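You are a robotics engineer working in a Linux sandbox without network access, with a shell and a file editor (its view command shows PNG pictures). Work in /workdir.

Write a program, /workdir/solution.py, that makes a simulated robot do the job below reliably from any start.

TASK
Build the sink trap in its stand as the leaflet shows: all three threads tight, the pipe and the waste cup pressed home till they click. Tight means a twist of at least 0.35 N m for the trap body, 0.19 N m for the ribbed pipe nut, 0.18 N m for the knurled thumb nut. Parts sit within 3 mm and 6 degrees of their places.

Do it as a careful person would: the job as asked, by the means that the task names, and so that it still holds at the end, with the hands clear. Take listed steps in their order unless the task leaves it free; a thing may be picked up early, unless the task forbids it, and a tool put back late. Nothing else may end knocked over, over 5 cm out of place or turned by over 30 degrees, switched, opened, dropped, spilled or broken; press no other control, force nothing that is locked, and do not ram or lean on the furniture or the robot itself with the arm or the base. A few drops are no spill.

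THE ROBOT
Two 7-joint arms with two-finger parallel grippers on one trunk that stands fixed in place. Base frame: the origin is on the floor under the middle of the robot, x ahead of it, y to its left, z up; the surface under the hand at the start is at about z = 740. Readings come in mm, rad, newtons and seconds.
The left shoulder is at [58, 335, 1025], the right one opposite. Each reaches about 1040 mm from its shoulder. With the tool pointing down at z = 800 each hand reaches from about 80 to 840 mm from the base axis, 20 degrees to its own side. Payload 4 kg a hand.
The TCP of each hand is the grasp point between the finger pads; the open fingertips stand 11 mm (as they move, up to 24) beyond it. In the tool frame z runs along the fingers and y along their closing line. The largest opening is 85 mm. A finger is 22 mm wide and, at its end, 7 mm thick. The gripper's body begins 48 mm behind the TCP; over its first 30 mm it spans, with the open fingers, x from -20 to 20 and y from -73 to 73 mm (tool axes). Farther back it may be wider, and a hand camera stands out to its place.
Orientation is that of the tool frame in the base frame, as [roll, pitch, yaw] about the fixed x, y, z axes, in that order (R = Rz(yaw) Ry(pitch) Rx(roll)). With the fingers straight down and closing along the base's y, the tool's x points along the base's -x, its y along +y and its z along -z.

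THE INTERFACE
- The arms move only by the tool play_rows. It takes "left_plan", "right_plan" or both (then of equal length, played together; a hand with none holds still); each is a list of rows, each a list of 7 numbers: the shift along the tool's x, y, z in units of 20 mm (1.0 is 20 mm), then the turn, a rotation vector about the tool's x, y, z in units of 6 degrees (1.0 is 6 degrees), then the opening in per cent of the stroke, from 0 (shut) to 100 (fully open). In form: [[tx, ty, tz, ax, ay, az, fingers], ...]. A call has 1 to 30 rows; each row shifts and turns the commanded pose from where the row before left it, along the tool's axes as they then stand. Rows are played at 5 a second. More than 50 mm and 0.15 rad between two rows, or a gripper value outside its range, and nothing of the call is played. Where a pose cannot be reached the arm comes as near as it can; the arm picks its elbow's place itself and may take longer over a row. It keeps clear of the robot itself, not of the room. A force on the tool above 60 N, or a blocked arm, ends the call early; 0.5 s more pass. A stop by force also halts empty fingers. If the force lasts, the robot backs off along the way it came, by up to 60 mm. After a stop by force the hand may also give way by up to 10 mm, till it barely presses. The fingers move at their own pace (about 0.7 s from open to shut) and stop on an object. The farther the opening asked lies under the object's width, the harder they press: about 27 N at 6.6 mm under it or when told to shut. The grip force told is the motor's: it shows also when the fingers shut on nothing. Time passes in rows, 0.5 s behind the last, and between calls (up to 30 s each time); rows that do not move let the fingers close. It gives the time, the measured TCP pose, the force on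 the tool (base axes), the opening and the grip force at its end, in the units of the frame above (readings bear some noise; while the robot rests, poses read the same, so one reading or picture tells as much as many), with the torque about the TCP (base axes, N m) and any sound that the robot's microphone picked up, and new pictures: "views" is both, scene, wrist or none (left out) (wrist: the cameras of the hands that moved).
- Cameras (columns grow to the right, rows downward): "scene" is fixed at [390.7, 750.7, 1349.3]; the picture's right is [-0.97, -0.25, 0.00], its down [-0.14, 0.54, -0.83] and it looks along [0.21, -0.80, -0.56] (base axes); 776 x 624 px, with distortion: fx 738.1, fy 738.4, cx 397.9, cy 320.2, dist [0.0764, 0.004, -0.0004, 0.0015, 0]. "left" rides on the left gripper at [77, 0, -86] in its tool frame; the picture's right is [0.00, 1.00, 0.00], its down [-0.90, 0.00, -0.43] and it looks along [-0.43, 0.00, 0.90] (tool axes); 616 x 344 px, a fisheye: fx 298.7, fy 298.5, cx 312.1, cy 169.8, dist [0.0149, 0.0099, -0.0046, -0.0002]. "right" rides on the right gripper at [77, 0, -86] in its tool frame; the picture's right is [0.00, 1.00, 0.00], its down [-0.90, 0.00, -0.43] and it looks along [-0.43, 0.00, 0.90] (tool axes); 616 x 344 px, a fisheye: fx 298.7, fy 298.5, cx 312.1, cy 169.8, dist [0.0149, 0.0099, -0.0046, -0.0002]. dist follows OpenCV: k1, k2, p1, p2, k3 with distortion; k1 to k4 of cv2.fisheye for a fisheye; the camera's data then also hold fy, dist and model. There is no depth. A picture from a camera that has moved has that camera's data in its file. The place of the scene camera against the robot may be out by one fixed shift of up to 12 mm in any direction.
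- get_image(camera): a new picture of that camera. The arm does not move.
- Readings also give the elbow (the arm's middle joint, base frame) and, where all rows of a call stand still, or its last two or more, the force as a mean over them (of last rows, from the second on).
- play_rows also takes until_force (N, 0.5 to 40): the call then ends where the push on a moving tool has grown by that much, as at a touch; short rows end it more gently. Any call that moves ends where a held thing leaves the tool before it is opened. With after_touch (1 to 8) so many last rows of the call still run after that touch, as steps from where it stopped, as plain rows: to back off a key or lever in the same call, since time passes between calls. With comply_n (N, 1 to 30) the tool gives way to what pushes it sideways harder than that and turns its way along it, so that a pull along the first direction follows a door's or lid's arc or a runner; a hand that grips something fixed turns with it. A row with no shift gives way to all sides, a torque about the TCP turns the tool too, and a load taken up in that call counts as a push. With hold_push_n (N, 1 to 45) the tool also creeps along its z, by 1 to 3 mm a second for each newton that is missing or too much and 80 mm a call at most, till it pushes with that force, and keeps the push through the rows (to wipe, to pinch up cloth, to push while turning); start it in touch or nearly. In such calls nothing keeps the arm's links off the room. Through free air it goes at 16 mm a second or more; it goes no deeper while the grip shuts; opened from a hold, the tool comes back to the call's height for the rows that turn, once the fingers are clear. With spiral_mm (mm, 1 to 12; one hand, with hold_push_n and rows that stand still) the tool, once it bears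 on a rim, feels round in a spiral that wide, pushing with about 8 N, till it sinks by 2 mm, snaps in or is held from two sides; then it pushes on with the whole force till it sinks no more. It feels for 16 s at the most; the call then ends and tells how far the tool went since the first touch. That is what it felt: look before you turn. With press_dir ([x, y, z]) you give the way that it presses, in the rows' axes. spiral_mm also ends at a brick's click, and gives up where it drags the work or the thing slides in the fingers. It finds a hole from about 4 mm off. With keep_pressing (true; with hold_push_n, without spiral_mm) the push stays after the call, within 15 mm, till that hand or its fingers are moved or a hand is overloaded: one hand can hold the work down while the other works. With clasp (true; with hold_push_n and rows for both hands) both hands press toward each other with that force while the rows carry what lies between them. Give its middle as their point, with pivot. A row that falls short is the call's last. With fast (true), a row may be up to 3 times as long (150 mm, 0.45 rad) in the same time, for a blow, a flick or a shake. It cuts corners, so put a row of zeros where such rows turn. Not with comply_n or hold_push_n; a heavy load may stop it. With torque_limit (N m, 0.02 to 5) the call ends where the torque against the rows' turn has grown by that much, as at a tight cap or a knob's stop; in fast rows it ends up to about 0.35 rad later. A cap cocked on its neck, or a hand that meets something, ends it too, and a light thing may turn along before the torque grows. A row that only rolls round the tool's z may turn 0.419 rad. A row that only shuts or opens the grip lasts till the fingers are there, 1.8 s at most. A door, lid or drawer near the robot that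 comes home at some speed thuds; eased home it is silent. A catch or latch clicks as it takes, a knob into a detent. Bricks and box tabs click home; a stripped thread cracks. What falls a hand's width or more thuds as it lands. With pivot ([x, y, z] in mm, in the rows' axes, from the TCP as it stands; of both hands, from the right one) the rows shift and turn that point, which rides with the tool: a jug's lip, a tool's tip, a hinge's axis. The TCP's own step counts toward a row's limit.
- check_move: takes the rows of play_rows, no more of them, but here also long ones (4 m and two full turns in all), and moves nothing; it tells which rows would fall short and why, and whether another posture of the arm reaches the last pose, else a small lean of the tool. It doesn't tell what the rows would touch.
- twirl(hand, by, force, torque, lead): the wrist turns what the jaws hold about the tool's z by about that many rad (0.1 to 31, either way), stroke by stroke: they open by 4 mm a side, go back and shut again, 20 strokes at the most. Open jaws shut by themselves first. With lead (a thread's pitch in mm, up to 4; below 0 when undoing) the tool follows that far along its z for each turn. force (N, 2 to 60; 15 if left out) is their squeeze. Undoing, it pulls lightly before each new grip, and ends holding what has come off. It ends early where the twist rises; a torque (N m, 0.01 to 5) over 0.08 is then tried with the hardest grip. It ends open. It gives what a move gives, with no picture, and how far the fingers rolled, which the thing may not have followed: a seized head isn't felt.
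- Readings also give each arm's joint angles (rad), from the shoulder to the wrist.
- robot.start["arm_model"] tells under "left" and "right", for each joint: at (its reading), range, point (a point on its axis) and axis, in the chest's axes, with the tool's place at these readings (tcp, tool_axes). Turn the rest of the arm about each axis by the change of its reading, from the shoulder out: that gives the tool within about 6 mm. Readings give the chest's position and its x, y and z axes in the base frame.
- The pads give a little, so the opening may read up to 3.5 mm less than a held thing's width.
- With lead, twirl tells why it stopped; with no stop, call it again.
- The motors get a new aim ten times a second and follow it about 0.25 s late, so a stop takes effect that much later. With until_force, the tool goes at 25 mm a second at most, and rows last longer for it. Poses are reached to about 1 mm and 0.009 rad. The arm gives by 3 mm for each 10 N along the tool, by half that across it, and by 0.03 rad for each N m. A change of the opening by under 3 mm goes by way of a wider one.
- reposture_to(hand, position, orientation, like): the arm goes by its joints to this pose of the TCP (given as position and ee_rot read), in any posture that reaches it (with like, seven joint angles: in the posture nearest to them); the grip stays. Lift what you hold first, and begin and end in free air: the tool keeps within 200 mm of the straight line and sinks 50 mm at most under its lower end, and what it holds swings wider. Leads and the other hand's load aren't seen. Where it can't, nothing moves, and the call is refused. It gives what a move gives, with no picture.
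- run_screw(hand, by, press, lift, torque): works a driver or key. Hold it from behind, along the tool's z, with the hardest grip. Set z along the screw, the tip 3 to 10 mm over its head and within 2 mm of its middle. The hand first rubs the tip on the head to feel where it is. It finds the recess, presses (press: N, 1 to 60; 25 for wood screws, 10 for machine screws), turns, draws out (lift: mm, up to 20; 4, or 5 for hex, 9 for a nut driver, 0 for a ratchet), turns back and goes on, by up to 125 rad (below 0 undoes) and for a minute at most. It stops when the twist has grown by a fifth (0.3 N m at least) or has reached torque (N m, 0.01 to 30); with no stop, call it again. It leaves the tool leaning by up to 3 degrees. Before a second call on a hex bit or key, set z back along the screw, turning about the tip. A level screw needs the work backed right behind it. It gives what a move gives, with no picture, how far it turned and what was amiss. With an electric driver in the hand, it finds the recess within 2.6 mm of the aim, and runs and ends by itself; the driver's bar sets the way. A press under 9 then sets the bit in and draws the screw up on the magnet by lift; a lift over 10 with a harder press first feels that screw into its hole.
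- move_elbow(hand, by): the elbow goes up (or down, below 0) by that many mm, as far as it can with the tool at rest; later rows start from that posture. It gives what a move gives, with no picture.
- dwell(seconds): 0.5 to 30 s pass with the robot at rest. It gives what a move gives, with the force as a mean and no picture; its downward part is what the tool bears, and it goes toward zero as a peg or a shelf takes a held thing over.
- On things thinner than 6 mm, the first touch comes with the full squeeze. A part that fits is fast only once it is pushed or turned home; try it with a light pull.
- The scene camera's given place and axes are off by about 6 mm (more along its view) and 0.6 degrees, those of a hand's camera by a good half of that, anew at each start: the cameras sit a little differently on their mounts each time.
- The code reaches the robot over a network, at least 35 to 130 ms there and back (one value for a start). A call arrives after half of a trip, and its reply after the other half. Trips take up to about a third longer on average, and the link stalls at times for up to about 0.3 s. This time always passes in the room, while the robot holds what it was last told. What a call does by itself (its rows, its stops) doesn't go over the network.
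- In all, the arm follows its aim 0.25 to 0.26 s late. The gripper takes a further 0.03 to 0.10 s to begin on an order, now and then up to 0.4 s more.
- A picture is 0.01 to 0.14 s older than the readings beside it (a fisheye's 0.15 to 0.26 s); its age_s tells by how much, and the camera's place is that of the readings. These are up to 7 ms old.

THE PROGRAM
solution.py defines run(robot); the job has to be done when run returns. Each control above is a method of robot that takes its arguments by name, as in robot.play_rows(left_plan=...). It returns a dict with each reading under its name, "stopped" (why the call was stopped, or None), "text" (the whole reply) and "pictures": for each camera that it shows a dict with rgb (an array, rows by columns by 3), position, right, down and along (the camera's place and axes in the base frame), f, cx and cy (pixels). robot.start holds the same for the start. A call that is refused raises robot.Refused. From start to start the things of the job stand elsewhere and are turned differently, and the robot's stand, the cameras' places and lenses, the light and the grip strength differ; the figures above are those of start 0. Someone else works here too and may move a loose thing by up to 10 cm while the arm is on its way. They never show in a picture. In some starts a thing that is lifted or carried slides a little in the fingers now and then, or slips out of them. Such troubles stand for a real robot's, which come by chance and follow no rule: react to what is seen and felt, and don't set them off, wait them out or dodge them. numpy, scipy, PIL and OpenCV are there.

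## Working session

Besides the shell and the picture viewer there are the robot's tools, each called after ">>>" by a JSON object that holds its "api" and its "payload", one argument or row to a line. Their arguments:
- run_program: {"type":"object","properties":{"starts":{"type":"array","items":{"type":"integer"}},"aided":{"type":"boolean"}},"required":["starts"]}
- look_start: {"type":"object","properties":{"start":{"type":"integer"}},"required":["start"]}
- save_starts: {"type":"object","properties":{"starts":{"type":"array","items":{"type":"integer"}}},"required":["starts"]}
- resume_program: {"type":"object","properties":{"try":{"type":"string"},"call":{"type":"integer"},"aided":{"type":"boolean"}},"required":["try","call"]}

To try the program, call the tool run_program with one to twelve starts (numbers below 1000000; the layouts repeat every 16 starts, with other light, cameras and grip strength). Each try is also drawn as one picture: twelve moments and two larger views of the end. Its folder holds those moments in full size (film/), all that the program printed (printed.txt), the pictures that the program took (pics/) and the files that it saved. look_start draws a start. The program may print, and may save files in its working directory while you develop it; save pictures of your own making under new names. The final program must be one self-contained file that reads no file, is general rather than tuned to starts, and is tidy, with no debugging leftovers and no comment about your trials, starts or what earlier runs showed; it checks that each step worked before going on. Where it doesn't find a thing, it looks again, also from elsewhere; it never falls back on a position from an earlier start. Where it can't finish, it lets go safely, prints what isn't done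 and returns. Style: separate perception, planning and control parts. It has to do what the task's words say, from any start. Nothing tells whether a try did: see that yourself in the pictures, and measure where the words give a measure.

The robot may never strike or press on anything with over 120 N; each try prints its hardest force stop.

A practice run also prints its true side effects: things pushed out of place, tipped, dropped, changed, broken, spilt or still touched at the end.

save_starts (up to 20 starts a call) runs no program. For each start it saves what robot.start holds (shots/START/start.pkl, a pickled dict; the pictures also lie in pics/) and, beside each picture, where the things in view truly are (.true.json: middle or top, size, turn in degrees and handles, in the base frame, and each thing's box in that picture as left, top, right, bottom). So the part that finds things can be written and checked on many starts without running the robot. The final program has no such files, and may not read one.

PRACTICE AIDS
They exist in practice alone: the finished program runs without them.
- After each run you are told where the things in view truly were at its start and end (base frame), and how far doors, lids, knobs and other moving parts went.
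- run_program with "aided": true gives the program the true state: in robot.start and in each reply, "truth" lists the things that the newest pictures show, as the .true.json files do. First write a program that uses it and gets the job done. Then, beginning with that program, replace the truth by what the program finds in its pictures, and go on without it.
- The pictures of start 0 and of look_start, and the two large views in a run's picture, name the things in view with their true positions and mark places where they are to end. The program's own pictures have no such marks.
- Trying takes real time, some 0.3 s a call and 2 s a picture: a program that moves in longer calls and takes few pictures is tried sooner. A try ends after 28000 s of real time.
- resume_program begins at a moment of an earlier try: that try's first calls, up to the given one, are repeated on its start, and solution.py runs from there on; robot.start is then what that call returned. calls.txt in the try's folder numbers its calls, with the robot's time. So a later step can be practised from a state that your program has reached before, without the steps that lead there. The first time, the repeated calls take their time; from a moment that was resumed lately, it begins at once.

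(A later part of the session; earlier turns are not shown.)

```bash
cd /workdir && cat src/h_control.py
```

```text
# ---------------------------------------------------------------- control

def row_between(a, b, opening):
    spin = Rotation.from_matrix(a.R.T @ b.R).as_rotvec(degrees=True)
    return [float(value) for value in (*into_frame(a, b.p) / 20, *spin / 6, min(opening / 0.85, 100))]


def rows_through(poses, opening):
    return [row_between(a, b, opening) for a, b in zip(poses, poses[1:])]


def evenly(a, b, count):
    return [a.towards(b, share) for share in np.linspace(0, 1, max(int(np.ceil(count)), 1) + 1)]


def eased(start, stops):
    """Poses a row apart through the stops, slower near each."""
    poses = [start]
    for a, b in zip([start, *stops], stops):
        t = np.linspace(0, 1, int(effort(a, b) / 38) + 2)[1:]
        poses += [a.towards(b, share) for share in (t + 3 * t ** 2 - 2 * t ** 3) / 2]
    return poses


class Rig:
    """Drives the arms, and keeps what the world knows of them up to date."""
    WRIST_DOWN, WRIST_UP = [0, 0.1, 0, 1.9, 0, 1.1, 0], [0, 0.5, 0, 2.3, 0, -1.0, 0]

    def __init__(self, robot, world):
        self.robot, self.world, self.reply, self.sounds = robot, world, robot.start, []
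        for arm in world.arms:
            arm.pose = arm.above(self.read(arm, "position"), 180 - self.wrist_angle(arm))
        self.note(robot.start)

    def read(self, arm, name):
        return np.array(self.reply[f"{arm.name}_{name}"], float)

    def wrist_angle(self, arm):
        return np.degrees(self.read(arm, "joint angles")[6])

    def note(self, reply):
        before = [self.wrist_angle(arm) for arm in self.world.arms]
        self.reply = {**self.reply, **reply, "pictures": None}
        self.sounds += [line for line in reply["text"].splitlines() if line.startswith("heard")]
        for arm, angle in zip(self.world.arms, before):
            R = Rotation.from_euler("xyz", self.read(arm, "ee_rot")).as_matrix()
            rolled = arm.side * (angle - self.wrist_angle(arm))
            arm.pose = Pose.of(self.read(arm, "position"), R, arm.pose.yaw + rolled)
            arm.opening = float(self.read(arm, "opening"))
        return reply

    def heard(self, sound):
        """Whether that sound has come since this was last asked."""
        count = len(self.sounds)
        self.sounds = [line for line in self.sounds if sound not in line]
        return len(self.sounds) < count

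    def play(self, plans, **options):
        """Plays each arm's rows. Returns whether one of the options' limits stopped them."""
        count = max(len(rows) for rows in plans.values())
        plans = {f"{arm.name}_plan": rows + [[0.0] * 6 + rows[-1][6:]] * (count - len(rows))
                 for arm, rows in plans.items()}
        for first in range(0, count, 30):
            stopped = self.note(self.robot.play_rows(
                **{name: rows[first:first + 30] for name, rows in plans.items()}, **options))["stopped"] or ""
            for arm in self.world.arms:
                if arm.part and ("left the tool" in stopped or arm.opening < GRIPS[arm.part].width / 3):
                    name, arm.part = arm.part.name, None
                    raise Trouble(f"the {name} left the fingers")
            if stopped and "asked" not in stopped:
                raise Trouble(f"a move was stopped: {stopped}")
            if stopped:
                return True
        return False

    def follow(self, ways, still=0):
        """Moves arms through their lists of poses, and rests for so many rows."""
        paths = {arm: eased(arm.pose, way) for arm, way in ways.items()}
        self.play({arm: rows_through(path + path[-1:] * still, arm.asked) for arm, path in paths.items()})

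    def move(self, arm, *way, still=0):
        self.follow({arm: way}, still)

    def travel(self, goals, still=0):
        """Takes arms to their goals by clear paths."""
        for _ in range(3):
            self.follow({arm: route(self.world, arm, goal) for arm, goal in goals.items()}, still)
            for arm in goals:
                self.raise_elbow(arm)
            goals = {arm: goal for arm, goal in goals.items() if effort(arm.pose, goal) > 12}
            if not goals:
                return
            trace("  travel fell short", [(arm.name, arm.pose, goal) for arm, goal in goals.items()])  #dev
        raise Trouble("a hand did not get to its goal")

    def raise_elbow(self, arm):
        """Keeps the elbow from swinging out to the wall or down to the table."""
        line = unit(arm.pose.backed(309.5).p - arm.shoulder)
        elbow = self.read(arm, "elbow") - arm.shoulder
        elbow, up = elbow - line * (elbow @ line), unit(UP - line * line[2])
        top = up * np.linalg.norm(elbow)
        if np.linalg.norm(top - elbow) > 170:
            trace("  elbow", arm.name, self.read(arm, "elbow"), top - elbow)  #dev
            self.note(self.robot.move_elbow(hand=arm.name, by=float(min(top[2] - elbow[2], 300))))

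    def reposture(self, arm, pose):
        """Takes the arm to its home or level pose, with the elbow up and the wrist unwound."""
        like = self.WRIST_UP if pose is arm.level else self.WRIST_DOWN
        orientation = Rotation.from_matrix(pose.R).as_euler("xyz").tolist()
        try:
            self.note(self.robot.reposture_to(
                hand=arm.name, position=pose.p.tolist(), orientation=orientation, like=like))
            arm.pose = arm.pose_at(arm.pose.p, arm.pose.R)
        except self.robot.Refused:
            trace("  refused", traceback.format_exc()[-200:])  #dev
            self.travel({arm: pose})

    def can_reach(self, arm, pose):
        if np.linalg.norm(pose.lean) < 25:
            return True
        over = arm.drawn_in(pose.backed(45).at_height(max(pose.p[2], 900)))
        rows = rows_through(evenly(arm.pose, over, 10) + evenly(over, pose, 3)[1:], arm.asked)
        return "fall short" not in self.robot.check_move(**{f"{arm.name}_plan": rows})["text"]

    def align(self, arm, goal, within=0.45):
        """Brings the hand to a pose close by, to a fraction of a millimetre."""
        for gain in (1.0, 0.8, 0.7, 0.6, 0.6):
            if np.linalg.norm((goal.p - arm.pose.p) * (1, 1, 0.8)) > within or effort(arm.pose, goal) > 4:
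                self.move(arm, arm.pose.towards(goal, gain), still=1)

    def feel(self, arm, goal, force, step):
        """Moves in steps of so many mm till it meets that force. Returns whether it did."""
        path = evenly(arm.pose, goal, effort(arm.pose, goal) / step)
        return self.play({arm: rows_through(path, arm.asked)}, until_force=force)

    def fingers(self, arm, opening):
        arm.asked = opening
        self.play({arm: [row_between(arm.pose, arm.pose, opening)]})

    def close_in_stages(self, arm, widths, rise=0.0):
        """Closes through these openings, drawing back so that the fingertips stay level or rise by so much."""
        poses = [arm.pose.backed(finger_reach(width) - finger_reach(widths[0]) + up)
                 for width, up in zip(widths, np.linspace(0, rise, len(widths)))]
        arm.asked = widths[-1]
        self.play({arm: [row_between(a, b, width) for a, b, width in zip(poses[:1] + poses, poses, widths)]})

    def turning_room(self, arm):
        """How far the hand can still turn clockwise."""
        return min(LAST_TWIST - arm.twist(arm.pose), self.wrist_angle(arm) + 160)

    def roll(self, arm, angle, pace, **options):
        """Turns the hand clockwise by `pace` degrees a row. Returns how far it turned, and whether it met a limit."""
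        start = arm.pose
        path = evenly(start, replace(start, yaw=start.yaw - angle), abs(angle) / pace)
        stopped = self.play({arm: rows_through(path, arm.asked)}, **options)
        return start.yaw - arm.pose.yaw, stopped

    def wait(self, seconds):
        self.note(self.robot.dwell(seconds=seconds))

    def look(self, arm):
        picture = self.note(self.robot.get_image(camera=arm.name))["pictures"][arm.name]
        return View(picture, arm.mount, arm.pose, arm.opening)

    def look_from(self, goals):
        self.travel(goals, still=2)
        return [self.look(arm) for arm in goals]
```

```bash
cd /workdir && sed -n 1,300p src/i_job.py
```

```text
# ---------------------------------------------------------------- the job: looking

def survey(rig, shift=0.0):
    """Pictures of the whole table from both hands."""
    views = []
    for x, y, z, yaw, lean in [(650, 130, 1025, 170, 22), (650, 330, 1025, 170, 22), (450, 330, 1050, 45, 0),
                               (430, 120, 1050, 5, 0)]:
        views += rig.look_from({arm: Pose(np.array([x - shift, (y + shift) * arm.side, z - shift / 3]),
                                          (yaw + shift / 2) * arm.side, (lean, 0)) for arm in rig.world.arms})
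    go_home(rig, *rig.world.arms)
    return views


def locate(rig, parts, views=None):
    """Looks for these parts in the pictures, then over the whole table, then again from other places."""
    world = rig.world
    for part in parts:
        world.places.pop(part, None)
    for shift in ([None] if views else []) + [0, 45]:
        missing = [part for part in parts if part not in world.places]
        if missing:
            seen = views if shift is None else survey(rig, shift)
            world.places.update(find_parts(seen, world.surroundings(), missing, world.others()))
    report("located", *parts)  #dev


def calibrate(rig):
    """Each hand looks at a seal from all round, which tells how its camera really sits."""
    world = rig.world
    targets = {world.left: BOWL_SEAL, world.right: GASKET}
    for _ in range(3):
        locate(rig, [seal for seal in targets.values() if seal not in world.places])
        poses = {arm: calibration_poses(world, arm, world.places[seal].p)
                 for arm, seal in targets.items() if seal in world.places}
        views = [view for goals in zip(*poses.values()) for view in rig.look_from(dict(zip(poses, goals)))]
        for arm in poses:
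            seal = targets[arm]
            place = fit_mount([view for view in views if view.mount is arm.mount], world.room, seal,
                              world.places.pop(seal), world.others())
            if place:
                world.places[targets.pop(arm)] = place
        if not targets:
            return
    raise Trouble("the cameras could not be set")


def take_stock(rig):
    world = rig.world
    for arm in world.arms:
        rig.reposture(arm, arm.home)
    views = survey(rig)
    world.room = find_room(views)
    locate(rig, PARTS, views)
    calibrate(rig)
    world.room = refit_room(views, world.room)


def look_at_tower(rig, arm, pose, part, within=3):
    """Finds that built part exactly, seen from the pose; a held part is found in the hand as well."""
    world = rig.world
    for yaw in (0, 50, -50):
        turned = pose.turned(yaw, world.places[part].p)
        if yaw and not arm.reaches(turned):
            continue
        view, = rig.look_from({arm: arm.drawn_in(turned)})
        others = world.others(part)
        if arm.part:
            arm.hold = find_in_hand(view, arm.part, arm.hold) or arm.hold
            others.append((arm.part, carried_by(arm.pose, arm.hold)))
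        place = find_upright(view, part, world.places[part], others, within)
        if place:
            world.shift_tower(part, place)
            report("tower", part)  #dev
            return view
    find_tower(rig)
    raise Trouble(f"the {part.name} is not where it was built")


def find_tower(rig):
    """Looks for the stand over the whole table. An empty one that has been moved has to be set up anew."""
    world = rig.world
    stand = find_parts(survey(rig), world.room, [STAND], world.others(*world.built)).get(STAND)
    if stand and world.built == [STAND] and np.linalg.norm(stand.p - world.site.p) > 10:
        world.places[STAND], world.built = stand, []
    elif stand:
        world.shift_tower(STAND, stand)
        world.site = replace(world.site, p=world.places[STAND].p)


# ---------------------------------------------------------------- the job: taking and setting down

def go_home(rig, *arms):
    for arm in arms:
        if np.linalg.norm(arm.pose.lean) > 70:
            rig.travel({arm: arm.level})
            rig.reposture(arm, arm.home)
    away = {arm: arm.home for arm in arms if effort(arm.pose, arm.home) > 15}
    if away:
        rig.travel(away)


def pick_up(rig, part, planner):
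    """Looks at the part from close by and lifts it. Returns the arm, or None if the planner has no grasp."""
    world = rig.world
    for _ in range(5):
        if part not in world.places:
            locate(rig, [part])
        if part not in world.places:
            raise Trouble(f"the {part.name} is nowhere to be seen")
        grasp = planner(world, part, rig.can_reach)
        trace("grasp", part.name, grasp and (grasp.arm.name, grasp.pose, grasp.slant, grasp.opening))  #dev
        if grasp is None:
            return None
        arm = grasp.arm
        try:
            grasp = planner(world, part, rig.can_reach) if look_closely(rig, grasp) else None
            if grasp and grasp.arm is arm and effort(arm.pose, grasp.pose.backed(45)) < 200:
                take(rig, grasp)
                return arm
        except Trouble:
            world.failed_grasps += [grasp.pose] if grasp else []
            raise
    raise Trouble(f"the {part.name} does not stay where it is seen")


def look_closely(rig, grasp):
    """Looks at the part on the way to gripping it. Returns whether it is still there; if not, it is looked for."""
    world, arm, part = rig.world, grasp.arm, grasp.part
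    go_home(rig, world.other(arm))
    arm.asked = grasp.opening
    views = [rig.look_from({arm: arm.drawn_in(grasp.pose.backed(back))})[0] for back in (110, 45)]
    place = find_again(views, world.surroundings(), part, world.places[part], world.others(part))
    if place is None:
        poses = searching_poses(world, arm, world.places[part].p)
        locate(rig, [part], [rig.look_from({arm: pose})[0] for pose in poses])
        return False
    world.places[part] = place
    report("close", part)  #dev
    return True


def reach_in(rig, arm, pose, distance, within=0.6):
    """Comes to a pose along the fingers, and backs off if anything is in the way."""
    rig.align(arm, pose.backed(distance), within=1.0)
    if rig.feel(arm, pose, force=5, step=4):
        rig.move(arm, pose.backed(distance))
        raise Trouble(f"the {arm.name} hand met something")
    rig.align(arm, pose, within)


def take(rig, grasp):
    world, arm, part = rig.world, grasp.arm, grasp.part
    arm.asked = grasp.opening
    reach_in(rig, arm, grasp.pose, 45, within=0.4 if part.is_seal else 0.6)
    rig.fingers(arm, 0)
    trace("  gripped", part.name, arm.opening, rig.read(arm, "finger_force"), arm.pose.p - grasp.pose.p, rig.read(arm, "force"))  #dev
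    if abs(arm.opening - grasp.width) > (2 if part.is_seal else 4):
        let_go(rig, arm, grasp.opening)
        raise Trouble(f"the {part.name} was not gripped well")
    arm.part, arm.hold = part, centred(relative_to(arm.pose, world.places.pop(part)), grasp.hold, part)
    rig.move(arm, arm.drawn_in(arm.pose.moved(UP * 35)))
    report("lifted", part)  #dev


def let_go(rig, arm, opening, back=50):
    arm.part = None
    rig.fingers(arm, min(opening, 85))
    rig.move(arm, arm.drawn_in(arm.pose.backed(back)))


def set_down(rig, arm):
    """Sets the held part down on the table, feeling for it."""
    world, part = rig.world, arm.part
    for height in (35, 8):
        plans = (plan_setting_down(world, arm, part, arm.hold, rig.can_reach, drop) for drop in (0, 6, 14))
        pose = next(filter(None, plans), None)
        trace("set down", part.name, pose)  #dev
        if pose is None:
            raise Trouble(f"there is no place for the {part.name}")
        rig.travel({arm: pose.moved(UP * height)}, still=2)
        if height > 10:
            arm.hold = find_in_hand(rig.look(arm), part, arm.hold) or arm.hold
    rig.feel(arm, pose.moved(-UP * 16), force=3, step=1.5)
    trace("  touched", arm.pose.p - pose.p)  #dev
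    world.places[part] = world.room.settled(part, carried_by(arm.pose, arm.hold))
    let_go(rig, arm, GRIPS[part].openings[0])
    report("set down", part)  #dev


def empty_hands(rig):
    for arm in rig.world.arms:
        if arm.part:
            set_down(rig, arm)


def shift_part(rig, part):
    go_home(rig, *rig.world.arms)
    arm = pick_up(rig, part, plan_moving_grasp)
    if arm is None:
        raise Trouble(f"the {part.name} cannot be gripped where it lies")
    set_down(rig, arm)
    return arm


def fetch(rig, part):
    """Gets the part into a hand so that it can be built in, turning it up or bringing it nearer first if need be."""
    for _ in range(5):
        arm = pick_up(rig, part, plan_direct_grasp)
        if arm:
            return arm
        shift_part(rig, part)
    raise Trouble(f"the {part.name} does not come upright")


def set_up_stand(rig):
    """Clears a site that both hands reach, and puts the stand there."""
    world = rig.world
    empty_hands(rig)
    if STAND not in world.places:
        locate(rig, [STAND])
    if STAND not in world.places:
        raise Trouble("the stand is nowhere to be seen")
    world.site, blocking = plan_site(world)
    trace("site", world.site.p, world.site.yaw, [part.name for part in blocking])  #dev
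    for part in blocking:
        shift_part(rig, part)
    if not np.allclose(world.site.p, world.places[STAND].p):
        shift_part(rig, STAND)
    stand = world.places[STAND]
    world.places[STAND] = world.room.rest(STAND, turn(UP * stand.yaw), stand.p)
    world.built.append(STAND)


# ---------------------------------------------------------------- the job: putting a part on the trap

def line_up(rig, arm, offset=(0, 0, 0)):
    """Brings the held part just over the trap, on its axis. Returns the pose in which it would be seated."""
    world, part = rig.world, arm.part
    for looked in (False, True):
        pose = plan_building(world, arm, part, arm.hold)
        if pose is None:
            set_down(rig, arm)
            raise Trouble(f"the {part.name} cannot be built in as it is held")
        rise = world.top() - world.seat(part).p[2]
        if not looked:
            look_at_tower(rig, arm, pose.moved(UP * (rise + 25) + heading(pose.yaw) * 55), GOES_ON[part])
    pose = pose.moved(turn(UP * pose.yaw) @ offset)
    rig.move(arm, pose.moved(UP * (rise + 25)), pose.moved(UP * (rise + 7)))
    rig.align(arm, pose.moved(UP * (rise + 7)))
    report("lined up", part, GOES_ON[part])  #dev
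    return pose


def insert(rig, arm):
    """Lowers the held part till it rests on its seat or thread; one that snaps is pressed till it clicks."""
    world, part = rig.world, arm.part
    rest = THREADS[part].travel if part in THREADS else 0
    for offset in [(0, 0, 0), (0, 0, 0), (1.6, 0, 0), (-1.6, 0, 0), (0, 1.4, 0), (0, -1.4, 0)]:
        seated = line_up(rig, arm, offset)
        over = arm.pose
        rig.heard("snap")
        rig.feel(arm, seated.moved(UP * (rest - 6)), force=4, step=2)
        trace("  first touch", arm.pose.p - seated.p, rig.read(arm, "force"), rig.sounds)  #dev
        if part in SNAPS and arm.pose.p[2] - seated.p[2] < 9:
            rig.feel(arm, arm.pose.moved(-UP * 12), force=9, step=1)
        gap = arm.pose.p[2] - seated.p[2] - rest
        trace("  inserted", part.name, "gap %.1f" % gap, rig.read(arm, "force"), rig.sounds)  #dev
        if rig.heard("snap") if part in SNAPS else gap < SEATED_WITHIN[part]:
            upright = turn(UP * carried_by(arm.pose, arm.hold).yaw)
            world.add(part, Place(world.seat(part).at(rest), upright))
            leave_tower(rig, arm)
            if part is PIPE_NUT and gap > 2.5:
                tamp(rig, arm, part, arm.pose.yaw + 90, opening=36)
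            return
        rig.move(arm, over.moved(UP * 10))
    set_down(rig, arm)
    raise Trouble(f"the {part.name} does not go in")


def lay_seal(rig, arm):
    """Lowers the pinched seal round its tube till the inner fingertip is at the rim, and lets it drop."""
    world, seal = rig.world, arm.part
    line_up(rig, arm)
    look_at_tower(rig, arm, arm.pose, GOES_ON[seal], within=0.8)
    low = laying_pose(world, arm, seal)
    rig.align(arm, low.moved(UP * 7.5), within=0.4)
    rig.align(arm, low, within=0.4)
    trace("  low", arm.pose.p - low.p, rig.read(arm, "force"), arm.hold, truly(seal), truly(GOES_ON[seal]))  #dev
    world.add(seal, world.seat(seal))
    let_go(rig, arm, GRIPS[seal].openings[0], back=30)
    report("released", seal, GOES_ON[seal])  #dev


def tamp(rig, arm, part, line, opening):
    """Slides the fingertips down beside the tube that the part is round, and so pushes the part down."""
    world, reach = rig.world, finger_reach(opening)
    place, arm.asked = world.places[part], opening
    over = closing_along(arm, [*place.p[:2], world.top() + 8 + reach], line)
```

```bash
cd /workdir && sed -n 301,600p src/i_job.py; cat dev/hooks.py; cat dev/tr.sh; cat dev/build.sh
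```

```text
    rig.travel({arm: over.backed(20)})
    rig.align(arm, over)
    rig.feel(arm, over.at_height(part.highest(place) - 3 + reach), force=7, step=2)
    trace("  tamp", part.name, arm.pose.p[2] - reach - part.highest(place), rig.read(arm, "force"), arm.opening)  #dev
    rig.move(arm, over.backed(20))
    report("tamped", part, GOES_ON[part])  #dev


def centre_seal(rig, arm, seal, line):
    """Closes the fingers to the seal's width round the trap's axis, which eases the seal off the rim."""
    world, widths = rig.world, 2 * seal.radius + np.array([16, 12, 8, 4, -0.5])
    tips = world.rim(seal) - SEALS[seal].centred_at - 4
    low = closing_along(arm, [*world.places[seal].p[:2], tips + finger_reach(widths[0])], line)
    rise, arm.asked = world.top() + 12 - tips, widths[0]
    rig.travel({arm: low.backed(rise + 15)})
    reach_in(rig, arm, low, rise)
    rig.close_in_stages(arm, widths, rise=4)
    trace("  closed", arm.opening, rig.read(arm, "force"), rig.read(arm, "finger_force"))  #dev
    let_go(rig, arm, widths[0], back=rise + 15)
    report("centred", seal, GOES_ON[seal])  #dev


def look_at_seal(rig, arm, seal):
    """Where the seal lies on the trap. One that is not there is taken off the list of what is built."""
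    world, pose = rig.world, inspecting_pose(rig.world, arm)
    for yaw in (0, 60, -60):
        view, = rig.look_from({arm: arm.drawn_in(pose.turned(yaw, world.places[seal].p))})
        place = find_seal(view, seal, world.seat(seal), world.rim(seal), world.others(seal))
        if place:
            return place
    world.built.remove(seal)
    del world.places[seal]
    raise Trouble(f"the {seal.name} is not on the trap")


def bed_seal(rig, arm, seal):
    """Works the seal down till it is seen lying on its seat."""
    for tries in range(6):
        place = look_at_seal(rig, arm, seal)
        off = seal.middle(place) - seal.middle(rig.world.seat(seal))
        if np.linalg.norm(off[:2]) < 2.2 and off[2] < 2 and place.tilt < 3.5:
            return
        line = bearing(off + place.axis * seal.radius) + (0, 0, 45, -45, 90, 0)[tries]
        centre_seal(rig, arm, seal, line)
        if seal is PIPE_SEAL or tries:
            tamp(rig, arm, seal, line, SEALS[seal].tamping)
    raise Trouble(f"the {seal.name} does not lie flat")


def put_on(rig, part):
    world = rig.world
    if STAND not in world.built:
        set_up_stand(rig)
    arm = next((arm for arm in world.arms if arm.part is part), None)
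    if part not in world.built:
        arm = arm or fetch(rig, part)
        (lay_seal if part.is_seal else insert)(rig, arm)
    if part.is_seal:
        bed_seal(rig, arm or world.right, part)
    report("put on", part, GOES_ON[part])  #dev


# ---------------------------------------------------------------- the job: threads

def hold_tower(rig, part):
    """The left hand takes hold of the bowl or the cup from the side, so that it cannot turn."""
    world, arm = rig.world, rig.world.left
    pose = holding_pose(Place(np.array([*world.places[part].p[:2], world.places[STAND].p[2]]), world.site.R), part)
    go_home(rig, *world.arms)
    rig.fingers(arm, 85)
    rig.reposture(arm, arm.level)
    rig.travel({arm: pose.backed(80).at_height(max(pose.p[2] + 10, 900))})
    rig.travel({arm: pose.backed(80)})
    trace("  holder", rig.read(arm, "joint angles"), rig.read(arm, "elbow"))  #dev
    rig.move(arm, pose.backed(50))
    reach_in(rig, arm, pose, 50)
    rig.fingers(arm, 0)
    trace("  holding", arm.opening, rig.read(arm, "force"))  #dev
    if abs(arm.opening - GRIPS[part].width) > 3.5:
        raise Trouble(f"the {part.name} is not held well")


def release_tower(rig):
    arm = rig.world.left
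    let_go(rig, arm, 85, back=80)
    rig.travel({arm: arm.pose.at_height(max(arm.pose.p[2], 900))})
    go_home(rig, arm)


def grip_built(rig, arm, part, grip, yaw):
    """Grips a part of the trap from above."""
    world = rig.world
    pose = Pose(world.places[part].at(grip.height - grip.depth + finger_reach(grip.width)), yaw)
    rise = world.top() + 12 + finger_reach(grip.width) - pose.p[2]
    arm.asked = grip.width + 16
    rig.travel({arm: pose.backed(rise)})
    reach_in(rig, arm, pose, rise)
    shut_on(rig, arm, grip)


def grip_barrel(rig, arm):
    """Grips the body's barrel to both sides of its outlet."""
    world = rig.world
    look_at_tower(rig, arm, inspecting_pose(world, arm), BODY)
    first = arm.above(world.places[BODY].p, FIRST_TWIST).yaw
    grip_built(rig, arm, BODY, BARREL, first - (first - world.places[BODY].yaw) % 180)


def leave_tower(rig, arm):
    """Lets go of the trap and rises clear of it."""
    let_go(rig, arm, arm.opening + 16, back=rig.world.top() + 45 - arm.pose.p[2])


def shut_on(rig, arm, grip):
    rig.fingers(arm, 0)
    trace("  shut", arm.opening, rig.read(arm, "finger_force"), rig.read(arm, "force"), rig.read(arm, "moment"), rig.sounds)  #dev
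    if abs(arm.opening - grip.width) > 3.5:
        raise Trouble("the part to be turned is not between the fingers")


def wind_back(rig, arm, part):
    """Opens, turns back to the start of a stroke and grips again."""
    start = arm.above([*rig.world.places[part].p[:2], arm.pose.p[2]], FIRST_TWIST)
    rig.fingers(arm, GRIPS[part].width + 13)
    rig.roll(arm, arm.pose.yaw - start.yaw, pace=22)
    rig.align(arm, start, within=0.6)
    shut_on(rig, arm, GRIPS[part])


def stroke(rig, arm, part, angle, pace, limit):
    """One clockwise stroke with a light push. Returns whether the twist reached the limit."""
    world, thread = rig.world, THREADS[part]
    angle = min(angle, rig.turning_room(arm))
    height = arm.pose.p[2]  #dev
    turned, stiff = rig.roll(arm, angle, pace, hold_push_n=3, torque_limit=limit)
    place = world.places[part].turned(turn(-UP * turned), world.places[part].p)
    world.places[part] = place.moved(UP * max(-thread.pitch * turned / 360, world.seat(part).p[2] - place.p[2]))
    trace("  stroke %.0f/%.0f" % (turned, angle), stiff, "dz %.1f" % (arm.pose.p[2] - height), rig.read(arm, "force"), rig.read(arm, "moment"), arm.opening, rig.sounds, truly(part))  #dev
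    return stiff


def run_down(rig, arm, part):
    """Spins the part down its thread, to just short of where it stiffens."""
    world, thread, stiff, stalls = rig.world, THREADS[part], False, 0
    grip_built(rig, arm, part, GRIPS[part], arm.above(world.places[part].p, FIRST_TWIST).yaw)
    while world.turning_left(part) > thread.ramp + 35 and stalls < 2:
        if stiff or rig.turning_room(arm) < 30:
            wind_back(rig, arm, part)
        stiff = stroke(rig, arm, part, world.turning_left(part) - thread.ramp - 25, 12, 0.7 * thread.tight)
        stalls += stiff


def twist_home(rig, arm, part):
    """Turns the part slowly, each time with a fresh grip, till the twist reaches its limit. Returns whether it did."""
    for _ in range(8):
        if part is BODY:
            leave_tower(rig, arm)
            grip_barrel(rig, arm)
        else:
            wind_back(rig, arm, part)
        if stroke(rig, arm, part, 90, 3, THREADS[part].limit):
            return True
    return False


def tighten(rig, part):
    """The left hand holds the trap while the right one screws the part down till it is tight."""
    world, arm = rig.world, rig.world.right
    hold_tower(rig, CUP if part is THUMB_NUT else BOWL)
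    look_at_tower(rig, arm, inspecting_pose(world, arm), PIPE if part is PIPE_NUT else part)
    run_down(rig, arm, part)
    tight = twist_home(rig, arm, part)
    leave_tower(rig, arm)
    release_tower(rig)
    trace("  turning left %.0f" % world.turning_left(part))  #dev
    if not tight:
        raise Trouble(f"the {part.name} does not come tight")
    if world.turning_left(part) > 270:
        raise Trouble(f"the {part.name} binds before it is down")
    world.places[part] = replace(world.places[part], p=world.seat(part).p)


def aim_outlet(rig):
    """Turns the trap in its stand till the outlet lies along it, as the leaflet shows."""
    world, arm = rig.world, rig.world.right
    for _ in range(4):
        pose = outlet_pose(world, arm)
        view = look_at_tower(rig, arm, pose, BODY)
        stand = find_upright(view, STAND, world.places[STAND], world.others(STAND)) or world.places[STAND]
        world.places[STAND] = replace(world.places[STAND], R=stand.R)
        error = wrap(world.places[BODY].yaw - stand.yaw, 180)
        trace("outlet off by %.1f" % error, truly(BODY), truly(STAND))  #dev
        if abs(error) < 2.5:
            return
        top = world.built[-1]
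        grip_built(rig, arm, top, GRIPS[top], arm.above(stand.p, 180 - error / 2).yaw)
        turned, _ = rig.roll(arm, error, pace=6)
        leave_tower(rig, arm)
        world.places[BODY] = world.places[BODY].turned(turn(-UP * turned), world.places[BODY].p)
    raise Trouble("the outlet does not stay along the stand")


def press_tower(rig):
    """Presses on the finished trap, which takes both snaps home and tells its height."""
    world, arm = rig.world, rig.world.right
    look_at_tower(rig, arm, inspecting_pose(world, arm), THUMB_NUT)
    arm.asked = 6.0
    top = arm.above(world.places[THUMB_NUT].at(THUMB_NUT.height + finger_reach(arm.asked)))
    rig.travel({arm: top.backed(14)})
    rig.feel(arm, top.backed(-8), force=9, step=1)
    gap = arm.pose.p[2] - top.p[2]
    trace("pressed %.1f" % gap, rig.read(arm, "force"), rig.sounds)  #dev
    rig.move(arm, top.backed(30))
    arm.asked = 85.0
    if gap > 3:
        raise Trouble("the trap stands higher than it should")


# ---------------------------------------------------------------- the job

def steps():
    """The leaflet's steps: what each is to achieve, the function that does it, and its arguments."""
    yield "find the parts", take_stock, ()
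    yield "set up the stand", set_up_stand, ()
    for part in PARTS[1:]:
        yield f"put on the {part.name}", put_on, (part,)
        if part in THREADS:
            yield f"tighten the {part.name}", tighten, (part,)
        if part in (BODY, THUMB_NUT):
            yield "turn the outlet along the stand", aim_outlet, ()
    yield "press the snaps home", press_tower, ()


def recover(rig):
    """Frees hands that grip the trap and takes the empty ones clear, so that a step can be tried again."""
    world = rig.world
    rig.wait(2)
    for arm in (world.right, world.left):
        if arm.part is None:
            let_go(rig, arm, arm.opening + 16, back=70 if effort(arm.pose, arm.home) > 15 else 0)
            go_home(rig, arm)


def attempt(rig, aim, step, arguments):
    """Tries a step a few times. Returns whether it worked."""
    for _ in range(4):
        try:
            trace("==", aim)  #dev
            step(rig, *arguments)
            return True
        except (Trouble, rig.robot.Refused) as trouble:
            print(f"While trying to {aim}: {trouble}.")
            with suppress(Trouble, rig.robot.Refused):
                recover(rig)
    return False


def stand_clear(rig):
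    empty_hands(rig)
    go_home(rig, *rig.world.arms)


def run(robot):
    rig, todo = Rig(robot, World()), list(steps())
    while todo and attempt(rig, *todo[0]):
        todo.pop(0)
    attempt(rig, "take the hands clear", stand_clear, ())
    print("Not done: " + "; ".join(aim for aim, _, _ in todo) if todo else "The trap is built.")


# ======== development hooks
import pickle, os, time, traceback, copyreg
np.set_printoptions(precision=1, suppress=True, linewidth=250)
TRUE_NAMES = {STAND: 'trap stand', BOWL: 'trap bowl', BOWL_SEAL: 'bowl seal', BODY: 'trap body', PIPE: 'inlet pipe', PIPE_SEAL: 'pipe seal',
              PIPE_NUT: 'ribbed pipe nut', CUP: 'waste cup', GASKET: 'sink gasket', FLANGE: 'steel waste flange', THUMB_NUT: 'knurled thumb nut'}
class DEV: rig = None; truth = {}; pics = 0; calls = 0; out = None; n = 0; live = False
Pose.__repr__ = lambda s: 'P(%s y%.0f l%s)' % (s.p, s.yaw, np.array(s.lean).round())
Place.__repr__ = lambda s: 'L(%s t%.1f y%.0f)' % (s.p, s.tilt, s.yaw)
Sighting.__repr__ = lambda s: '%s a%.0f s%.2f e%.2f' % (s.place, s.area, s.share, s.edges)
def trace(*a):
    if DEV.live: print('%4.0f #%d' % (DEV.rig.reply['time'] if DEV.rig else 0, DEV.calls), *a, file=DEV.out, flush=True)
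    elif os.environ.get('TRACE'): print(*a)
def truly(part):
    t = DEV.truth.get(TRUE_NAMES[part])
    return '' if not t else 'T(%.0f %.0f z%.0f-%.0f t%d y%.0f)' % (*true_middle(part)[:2], *t['foot_top_z'], t['tilt'], t['yaw'])
def true_middle(part):
    t = DEV.truth[TRUE_NAMES[part]]; c = np.array(t['centre'], float)
    return c - heading(t['yaw']) * 10.5 if part is BODY else c
def report(tag, *parts):
    w = DEV.rig.world
    for part in parts:
        pl = w.places.get(part) or next((carried_by(a.pose, a.hold) for a in w.arms if a.part is part), None)
        err = part.middle(pl) - true_middle(part) if pl and TRUE_NAMES[part] in DEV.truth else ''
        trace('  >', tag, part.name, pl, 'err', err, truly(part))
def part_named(n): return next(p for p in (*PARTS, DRYING_BOARD) if p.name == n)
def plain(x):
    if isinstance(x, Part): return ('part', x.name)
    if isinstance(x, View): return ('view', x.number, x.mount.error, plain(Place(x.tool.p, x.tool.R)), x.opening, x.camera_name)
    if isinstance(x, Place): return ('place', x.p, x.R)
    if isinstance(x, Pose): return ('pose', x.p, x.yaw, x.lean)
    if isinstance(x, Room): return ('room', x.middle, plain(x.leaflet), plain(x.stand))
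    if isinstance(x, (list, tuple)): return [plain(y) for y in x]
    if isinstance(x, dict): return [[plain(k), plain(v)] for k, v in x.items()]
    if isinstance(x, Arm): return ('arm', x.name, plain(x.pose), x.opening, x.asked, plain(x.part), plain(x.hold))
    if isinstance(x, World): return ('world', plain(x.arms), plain(x.room), plain(x.places), plain(x.built), plain(x.site))
    if callable(x) or isinstance(x, Grasp): return None
    return x
def record(kind, **k):
    with open('log.pkl', 'ab') as f: pickle.dump(dict(kind=kind, call=DEV.calls, truth=dict(DEV.truth), **k), f)
def logged(name):
    f = globals()[name]
    def g(*a):
        if not DEV.live: return f(*a)
        args = plain(a); out = None
        try: out = f(*a); return out
        finally: record(name, args=args, out=plain(out))
    globals()[name] = g
for name in [n for n in globals() if n.startswith(('find_', 'plan_site', 'plan_direct', 'plan_moving', 'fit_mount')) and n not in ('find_alike', 'find_leaflet', 'find_tower')]: logged(name)
_note, _look, _run = Rig.note, Rig.look, run
def note(s, reply):
    DEV.rig = s
    for t in reply.get('truth') or []: DEV.truth[t['name']] = t
    ex = [l[:200] for l in reply['text'].split('\n') if not l.startswith(('left_', 'right_', 'chest', 'time')) and 'joints allow' not in l and 'was asked' not in l and 'amount asked' not in l and l != 'taken']
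    r = _note(s, reply)
    if ex and DEV.calls: trace('  !', ex)
    return r
def look(s, arm):
    v = _look(s, arm); v.number = DEV.pics; v.camera_name = arm.name; DEV.pics += 1
    record('picture', number=v.number, png=cv2.imencode('.png', v.rgb)[1], data=dict(position=v.given.p, right=v.given.R[:, 0], down=v.given.R[:, 1], along=v.given.R[:, 2], f=v.focal[0], fy=v.focal[1], cx=v.centre[0], cy=v.centre[1], dist=v.dist))
    return v
class Counting:
    def __init__(s, r): s.r = r
    def __getattr__(s, n):
        a = getattr(s.r, n)
        if n in ('start', 'Refused'): return a
        def g(**k):
            DEV.calls += 1
            return a(**k)
        return g
def run(robot):
    DEV.live = True; DEV.out = open('trace.txt', 'w')
    import builtins; say = builtins.print
    globals()['print'] = lambda *a, **k: (say(*a, **k), None if 'file' in k else trace('PRINT', *a))
    try: _run(Counting(robot))
    except Exception:
        trace(traceback.format_exc()); say(traceback.format_exc()[-600:]); record('crash', args=plain([DEV.rig.world]))
    import resource; say('time', DEV.rig.reply['time'], 'cpu', round(time.process_time()), 'calls', DEV.calls, 'pics', DEV.pics, 'MB', resource.getrusage(0).ru_maxrss // 1000)
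Rig.note, Rig.look = note, look
# tr.sh run from to [pattern]
awk -v a=${2:-0} -v b=${3:-99999} '($1+0>=a && $1+0<=b) || $1 !~ /^[0-9]+$/' /workdir/runs/$1/trace.txt | grep -v "'taken'" | grep -vE "> (put on|lined up|tamped|released) (stand|bowl L|trap body L.*z8[12].-88|inlet pipe L.*z8[56].-9[34]|waste cup L.*z92.-9[67])" | grep -E "${4:-.}" | sed -E 's/([0-9]\.[0-9])[0-9]{3,}/\1/g; s/  +/ /g; s/\[ /[/g; s/ \]/]/g' | cut -c1-${W:-190}
cd /workdir
cat src/[a-z]_*.py dev/hooks.py > lib.py
cat src/[a-z]_*.py | grep -v '#dev$' > final.py
if [ "$1" = final ]; then cp final.py solution.py; else cp lib.py solution.py; fi
python3 -c "import lib, final"
```

```bash
cd /workdir && cat dev/x_rings.py dev/rec.py; ls runs | tail -14; W=230 sh dev/tr.sh 036_start57 0 9999 | tail -45
```

```text
# ======== ring test on loose parts
def _seat(s, part):
    below = s.places[GOES_ON[part]]
    return Place(np.array([*below.at(GOES_ON[part].height)[:2], below.p[2] + SEATS[part] - SEATS[GOES_ON[part]]]))
World.seat = _seat
_free = free_spots
def free_spots(world, arm, part):
    grid = globals()['table_grid']
    globals()['table_grid'] = lambda *a: grid((350, -200), (620, 201), 20.0, 800)
    try: return _free(world, arm, part)
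    finally: globals()['table_grid'] = grid
World.surroundings = lambda s: s.room
def ring_test(rig, seal):
    w, tube = rig.world, GOES_ON[seal]
    w.built = []
    w.site = Place(np.array([900., 900, 747]))
    if tube not in w.places: locate(rig, [tube])
    for _ in range(2):
        pl = w.places[tube]
        if pl.tilt > 2.5 or not all(a.reaches(a.above(pl.at(130)), 15) for a in w.arms):
            shift_part(rig, tube)
    w.places[tube] = w.room.rest(tube, np.eye(3), tube.middle(w.places[tube]))
    w.built = [tube]
    arm = fetch(rig, seal)
    lay_seal(rig, arm)
    DEV.last = arm
    first = truly(seal)
    rig.wait(1)
    print(seal.name, 'released', truly(seal), 'on', truly(tube))
    try: bed_seal(rig, arm, seal)
    except Trouble as t: print('  ', t)
    print('   end', truly(seal))
    w.built = []
def steps():
    yield "find", take_stock, ()
    for seal in (BOWL_SEAL, GASKET, PIPE_SEAL): yield "ring " + seal.name, ring_test, (seal,)
def attempt(rig, aim, step, arguments):
    for _ in range(2):
        try:
            trace("==", aim); empty_hands(rig); step(rig, *arguments); break
        except (Trouble, rig.robot.Refused) as trouble:
            print(f"While trying to {aim}: {trouble}.")
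            with suppress(Trouble, rig.robot.Refused): recover(rig)
    return True
import sys,pickle; sys.path[:0]=['/workdir','/workdir/dev']
import lib; from lib import *
from data import overlay,mont
np.set_printoptions(precision=1,suppress=True,linewidth=220)
class Log:
    def __init__(s,run):
        s.run=run; s.items=[]; s.pics={}
        with open(f'/workdir/runs/{run}/log.pkl','rb') as f:
            while True:
                try: e=pickle.load(f)
                except EOFError: break
                if e['kind']=='picture': s.pics[e['number']]=e
                else: s.items.append(e)
    def of(s,*kinds): return [e for e in s.items if e['kind'] in kinds]
    def args(s,e): s.mounts={}; return s.full(e['args'])
    def out(s,e): return s.full(e['out'])
    def full(s,x):
        if isinstance(x,tuple):
            k=x[0]
            if k=='part': return part_named(x[1])
            if k=='place': return Place(x[1],x[2])
            if k=='pose': return Pose(*x[1:])
            if k=='room': return Room(x[1],*map(s.full,x[2:]))
            if k=='view':
                p=s.pics[x[1]]; m=s.mounts.setdefault(x[5],Mount()); m.set(x[2]); v=View(dict(p['data'],rgb=cv2.imdecode(p['png'],1)),m,s.full(x[3]),x[4]); v.number=x[1]; v.camera_name=x[5]; return v
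            if k=='world':
                w=World(); w.room=s.full(x[2]); w.places=dict(map(tuple,s.full(x[3]))); w.built=s.full(x[4]); w.site=s.full(x[5])
                for a,d in zip(w.arms,x[1]): a.pose,a.opening,a.asked,a.part,a.hold=s.full(d[2]),d[3],d[4],s.full(d[5]),s.full(d[6])
                return w
        if isinstance(x,list): return [s.full(y) for y in x]
        return x
def label(im,t):
    im=np.ascontiguousarray(im); cv2.putText(im,t,(3,14),0,.45,(0,0,0),3); cv2.putText(im,t,(3,14),0,.45,(255,255,0),1); return im
def tru(e,part): DEV.truth=e['truth']; return truly(part)
def terr(e,part,place): DEV.truth=e['truth']; return part.middle(place)-true_middle(part)
def crop(v,pt,half=80,zoom=2.4):
    o=np.rint(v.project(pt)).astype(int)-half
    return cv2.warpAffine(v.rgb,np.array([[zoom,0,-o[0]*zoom],[0,zoom,-o[1]*zoom]],float),(int(2*half*zoom),)*2,flags=cv2.INTER_CUBIC)
035_start45
035_start47
036_start49
036_start50
036_start51
036_start52
036_start53
036_start54
036_start55
036_start57
036_start58
036_start59
036_start60
036_start63
 246 #141 seal sink gasket seated 0.88 [0.3 -0.7 -0.2] t0.9 best 0.88 [0.3 -0.7 -0.2] t0.9 colour 1.00
 246 #141 PRINT end T(352 99 z780-784 t0 y-29)
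 246 #141 == ring pipe seal
 250 #142 grasp inlet pipe ('left', P([802.9 24.4 820.1] y150 l[18. -10.]), 20, 47)
 260 #146 again inlet pipe L([807. 22.5 746.4] t0.2 y0) a1090 s0.50 e0.75
 260 #146 > close inlet pipe L([806.9 22.5 747.] t0.1 y0) err [-0.1 -0.5 -0.] T(807 23 z747-825 t0 y100)
 274 #153 gripped inlet pipe 31.9 41.1 [0.1 -0.4 0.8] [0.1 0. -0.6]
 274 #154 > lifted inlet pipe L([806.1 21.8 779.2] t0.3 y0) err [0.3 -0.3 0.2] T(806 22 z779-857 t0 y100)
 274 #154 set down inlet pipe P([606.5 -17.9 818.8] y150 l[17. -10.])
 277 #156 in hand inlet pipe [0.2 0.8 -0.6] [-0.2 0.5 -0.] edges 0.57 -> 0.57
 277 #156 set down inlet pipe P([607.3 -17.7 818.2] y150 l[17. -10.])
 281 #158 touched [-0.2 0.2 0.4]
 283 #160 > set down inlet pipe L([609.8 -19.8 747.] t0.0 y-0) err [0.8 -0.8 0.] T(609 -19 z747-825 t0 y99)
 283 #160 grasp pipe seal ('right', P([733.8 -202.1 778.5] y-225 l[-2. 1.]), 0, 12.8)
 293 #165 again pipe seal L([744.9 -190.7 754.3] t0.8 y-0) a737 s0.88 e0.85
 293 #165 > close pipe seal L([744.8 -190.5 754.] t0.0 y-0) err [-0.2 -0.5 -0.] T(745 -190 z754-760 t0 y-90)
 305 #173 gripped pipe seal 7.0 40.5 [0.4 0.1 -0.4] [0. 0.8 -0.3]
 306 #174 > lifted pipe seal L([745.3 -190.3 789.7] t0.2 y0) err [0.3 -0.3 -0.3] T(745 -190 z789-798 t4 y-93)
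 309 #176 in hand pipe seal [-0.4 0.3 -0.8] [2.6 -1.2 -0.] edges 0.68 -> 0.68
 309 #176 upright inlet pipe [-0.4 -0.3 0.] yaw 0.0 edges 0.70/147
 309 #176 > tower inlet pipe L([609.4 -20.2 747.] t0.0 y0) err [0.4 -1.2 0.] T(609 -19 z747-825 t0 y99)
 317 #182 > lined up pipe seal L([609.4 -19.9 832.4] t0.2 y75) err [-0.6 0.1 0.4] T(610 -20 z832-839 t1 y-18)
 317 #182 > lined up inlet pipe L([609.4 -20.2 747.] t0.0 y0) err [0.4 -1.2 0.] T(609 -19 z747-825 t0 y99)
 318 #184 in hand pipe seal [-0.2 0.1 -0.1] [0.3 -0.5 -0.] edges 0.79 -> 0.79
 318 #184 upright inlet pipe [-0.2 0.3 0.] yaw -0.0 edges 0.66/103
 318 #184 > tower inlet pipe L([609.3 -19.8 747.] t0.0 y-0) err [0.3 -0.8 0.] T(609 -19 z747-825 t0 y99)
 321 #186 low [-0.1 -0.3 -0.3] [0.8 -0.1 0.] L([-0.8 -15.7 23.2] t176.6 y-45) T(609 -19 z821-834 t8 y-17) T(609 -19 z747-825 t0 y99)
 323 #188 > released pipe seal L([609.3 -19.8 770.5] t0.0 y0) err [1.3 -7.8 -47.5] T(608 -12 z801-842 t45 y-8)
 323 #188 > released inlet pipe L([609.3 -19.8 747.] t0.0 y-0) err [0.3 -1.8 0.] T(609 -18 z747-826 t1 y99)
 324 #189 PRINT pipe seal released T(608 -14 z801-841 t43 y-8) on T(609 -19 z747-825 t0 y99)
 326 #191 seal pipe seal seated 0.40 [-1.2 -0.1 0.] t0.2 best 0.45 [-0.6 2.4 48.] t17.7 colour 0.10
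 329 #193 seal pipe seal seated 0.50 [0.6 -1.4 0.1] t0.6 best 0.66 [-1.7 4.4 47.7] t16.6 colour 1.00
 337 #198 closed 38.6 [0. 0.3 0.8] 0.0
 340 #200 > centred pipe seal L([609.3 -19.8 770.5] t0.0 y0) err [0.3 -5.8 -47.5] T(609 -14 z802-841 t43 y-8)
 340 #200 > centred inlet pipe L([609.3 -19.8 747.] t0.0 y-0) err [0.3 -0.8 0.] T(609 -19 z747-825 t0 y99)
 349 #206 tamp pipe seal 31.0 [-0.4 -0.4 1.1] 32.7
 350 #207 > tamped pipe seal L([609.3 -19.8 770.5] t0.0 y0) err [41.3 -17.8 23.5] T(568 -2 z747-753 t180 y99)
 350 #207 > tamped inlet pipe L([609.3 -19.8 747.] t0.0 y-0) err [-0.7 -0.8 0.] T(610 -19 z747-825 t0 y98)
 351 #209 seal pipe seal seated 0.32 [0.8 -1. -0.1] t0.1 best 0.45 [-0.7 3.3 47.] t18.7 colour -0.80
 355 #211 seal pipe seal seated 0.34 [1.2 0.5 -0.1] t0.0 best 0.34 [1.2 0.5 -0.1] t0.0 colour -1.00
 360 #213 seal pipe seal seated 0.35 [-0.9 -1.2 0.1] t0.2 best 0.35 [-0.9 -1.2 0.1] t0.2 colour -1.00
 360 #213 PRINT the pipe seal is not on the trap
 360 #213 PRINT end T(568 -2 z747-753 t180 y99)
 360 #213 == take the hands clear
 364 #214 PRINT The trap is built.
```

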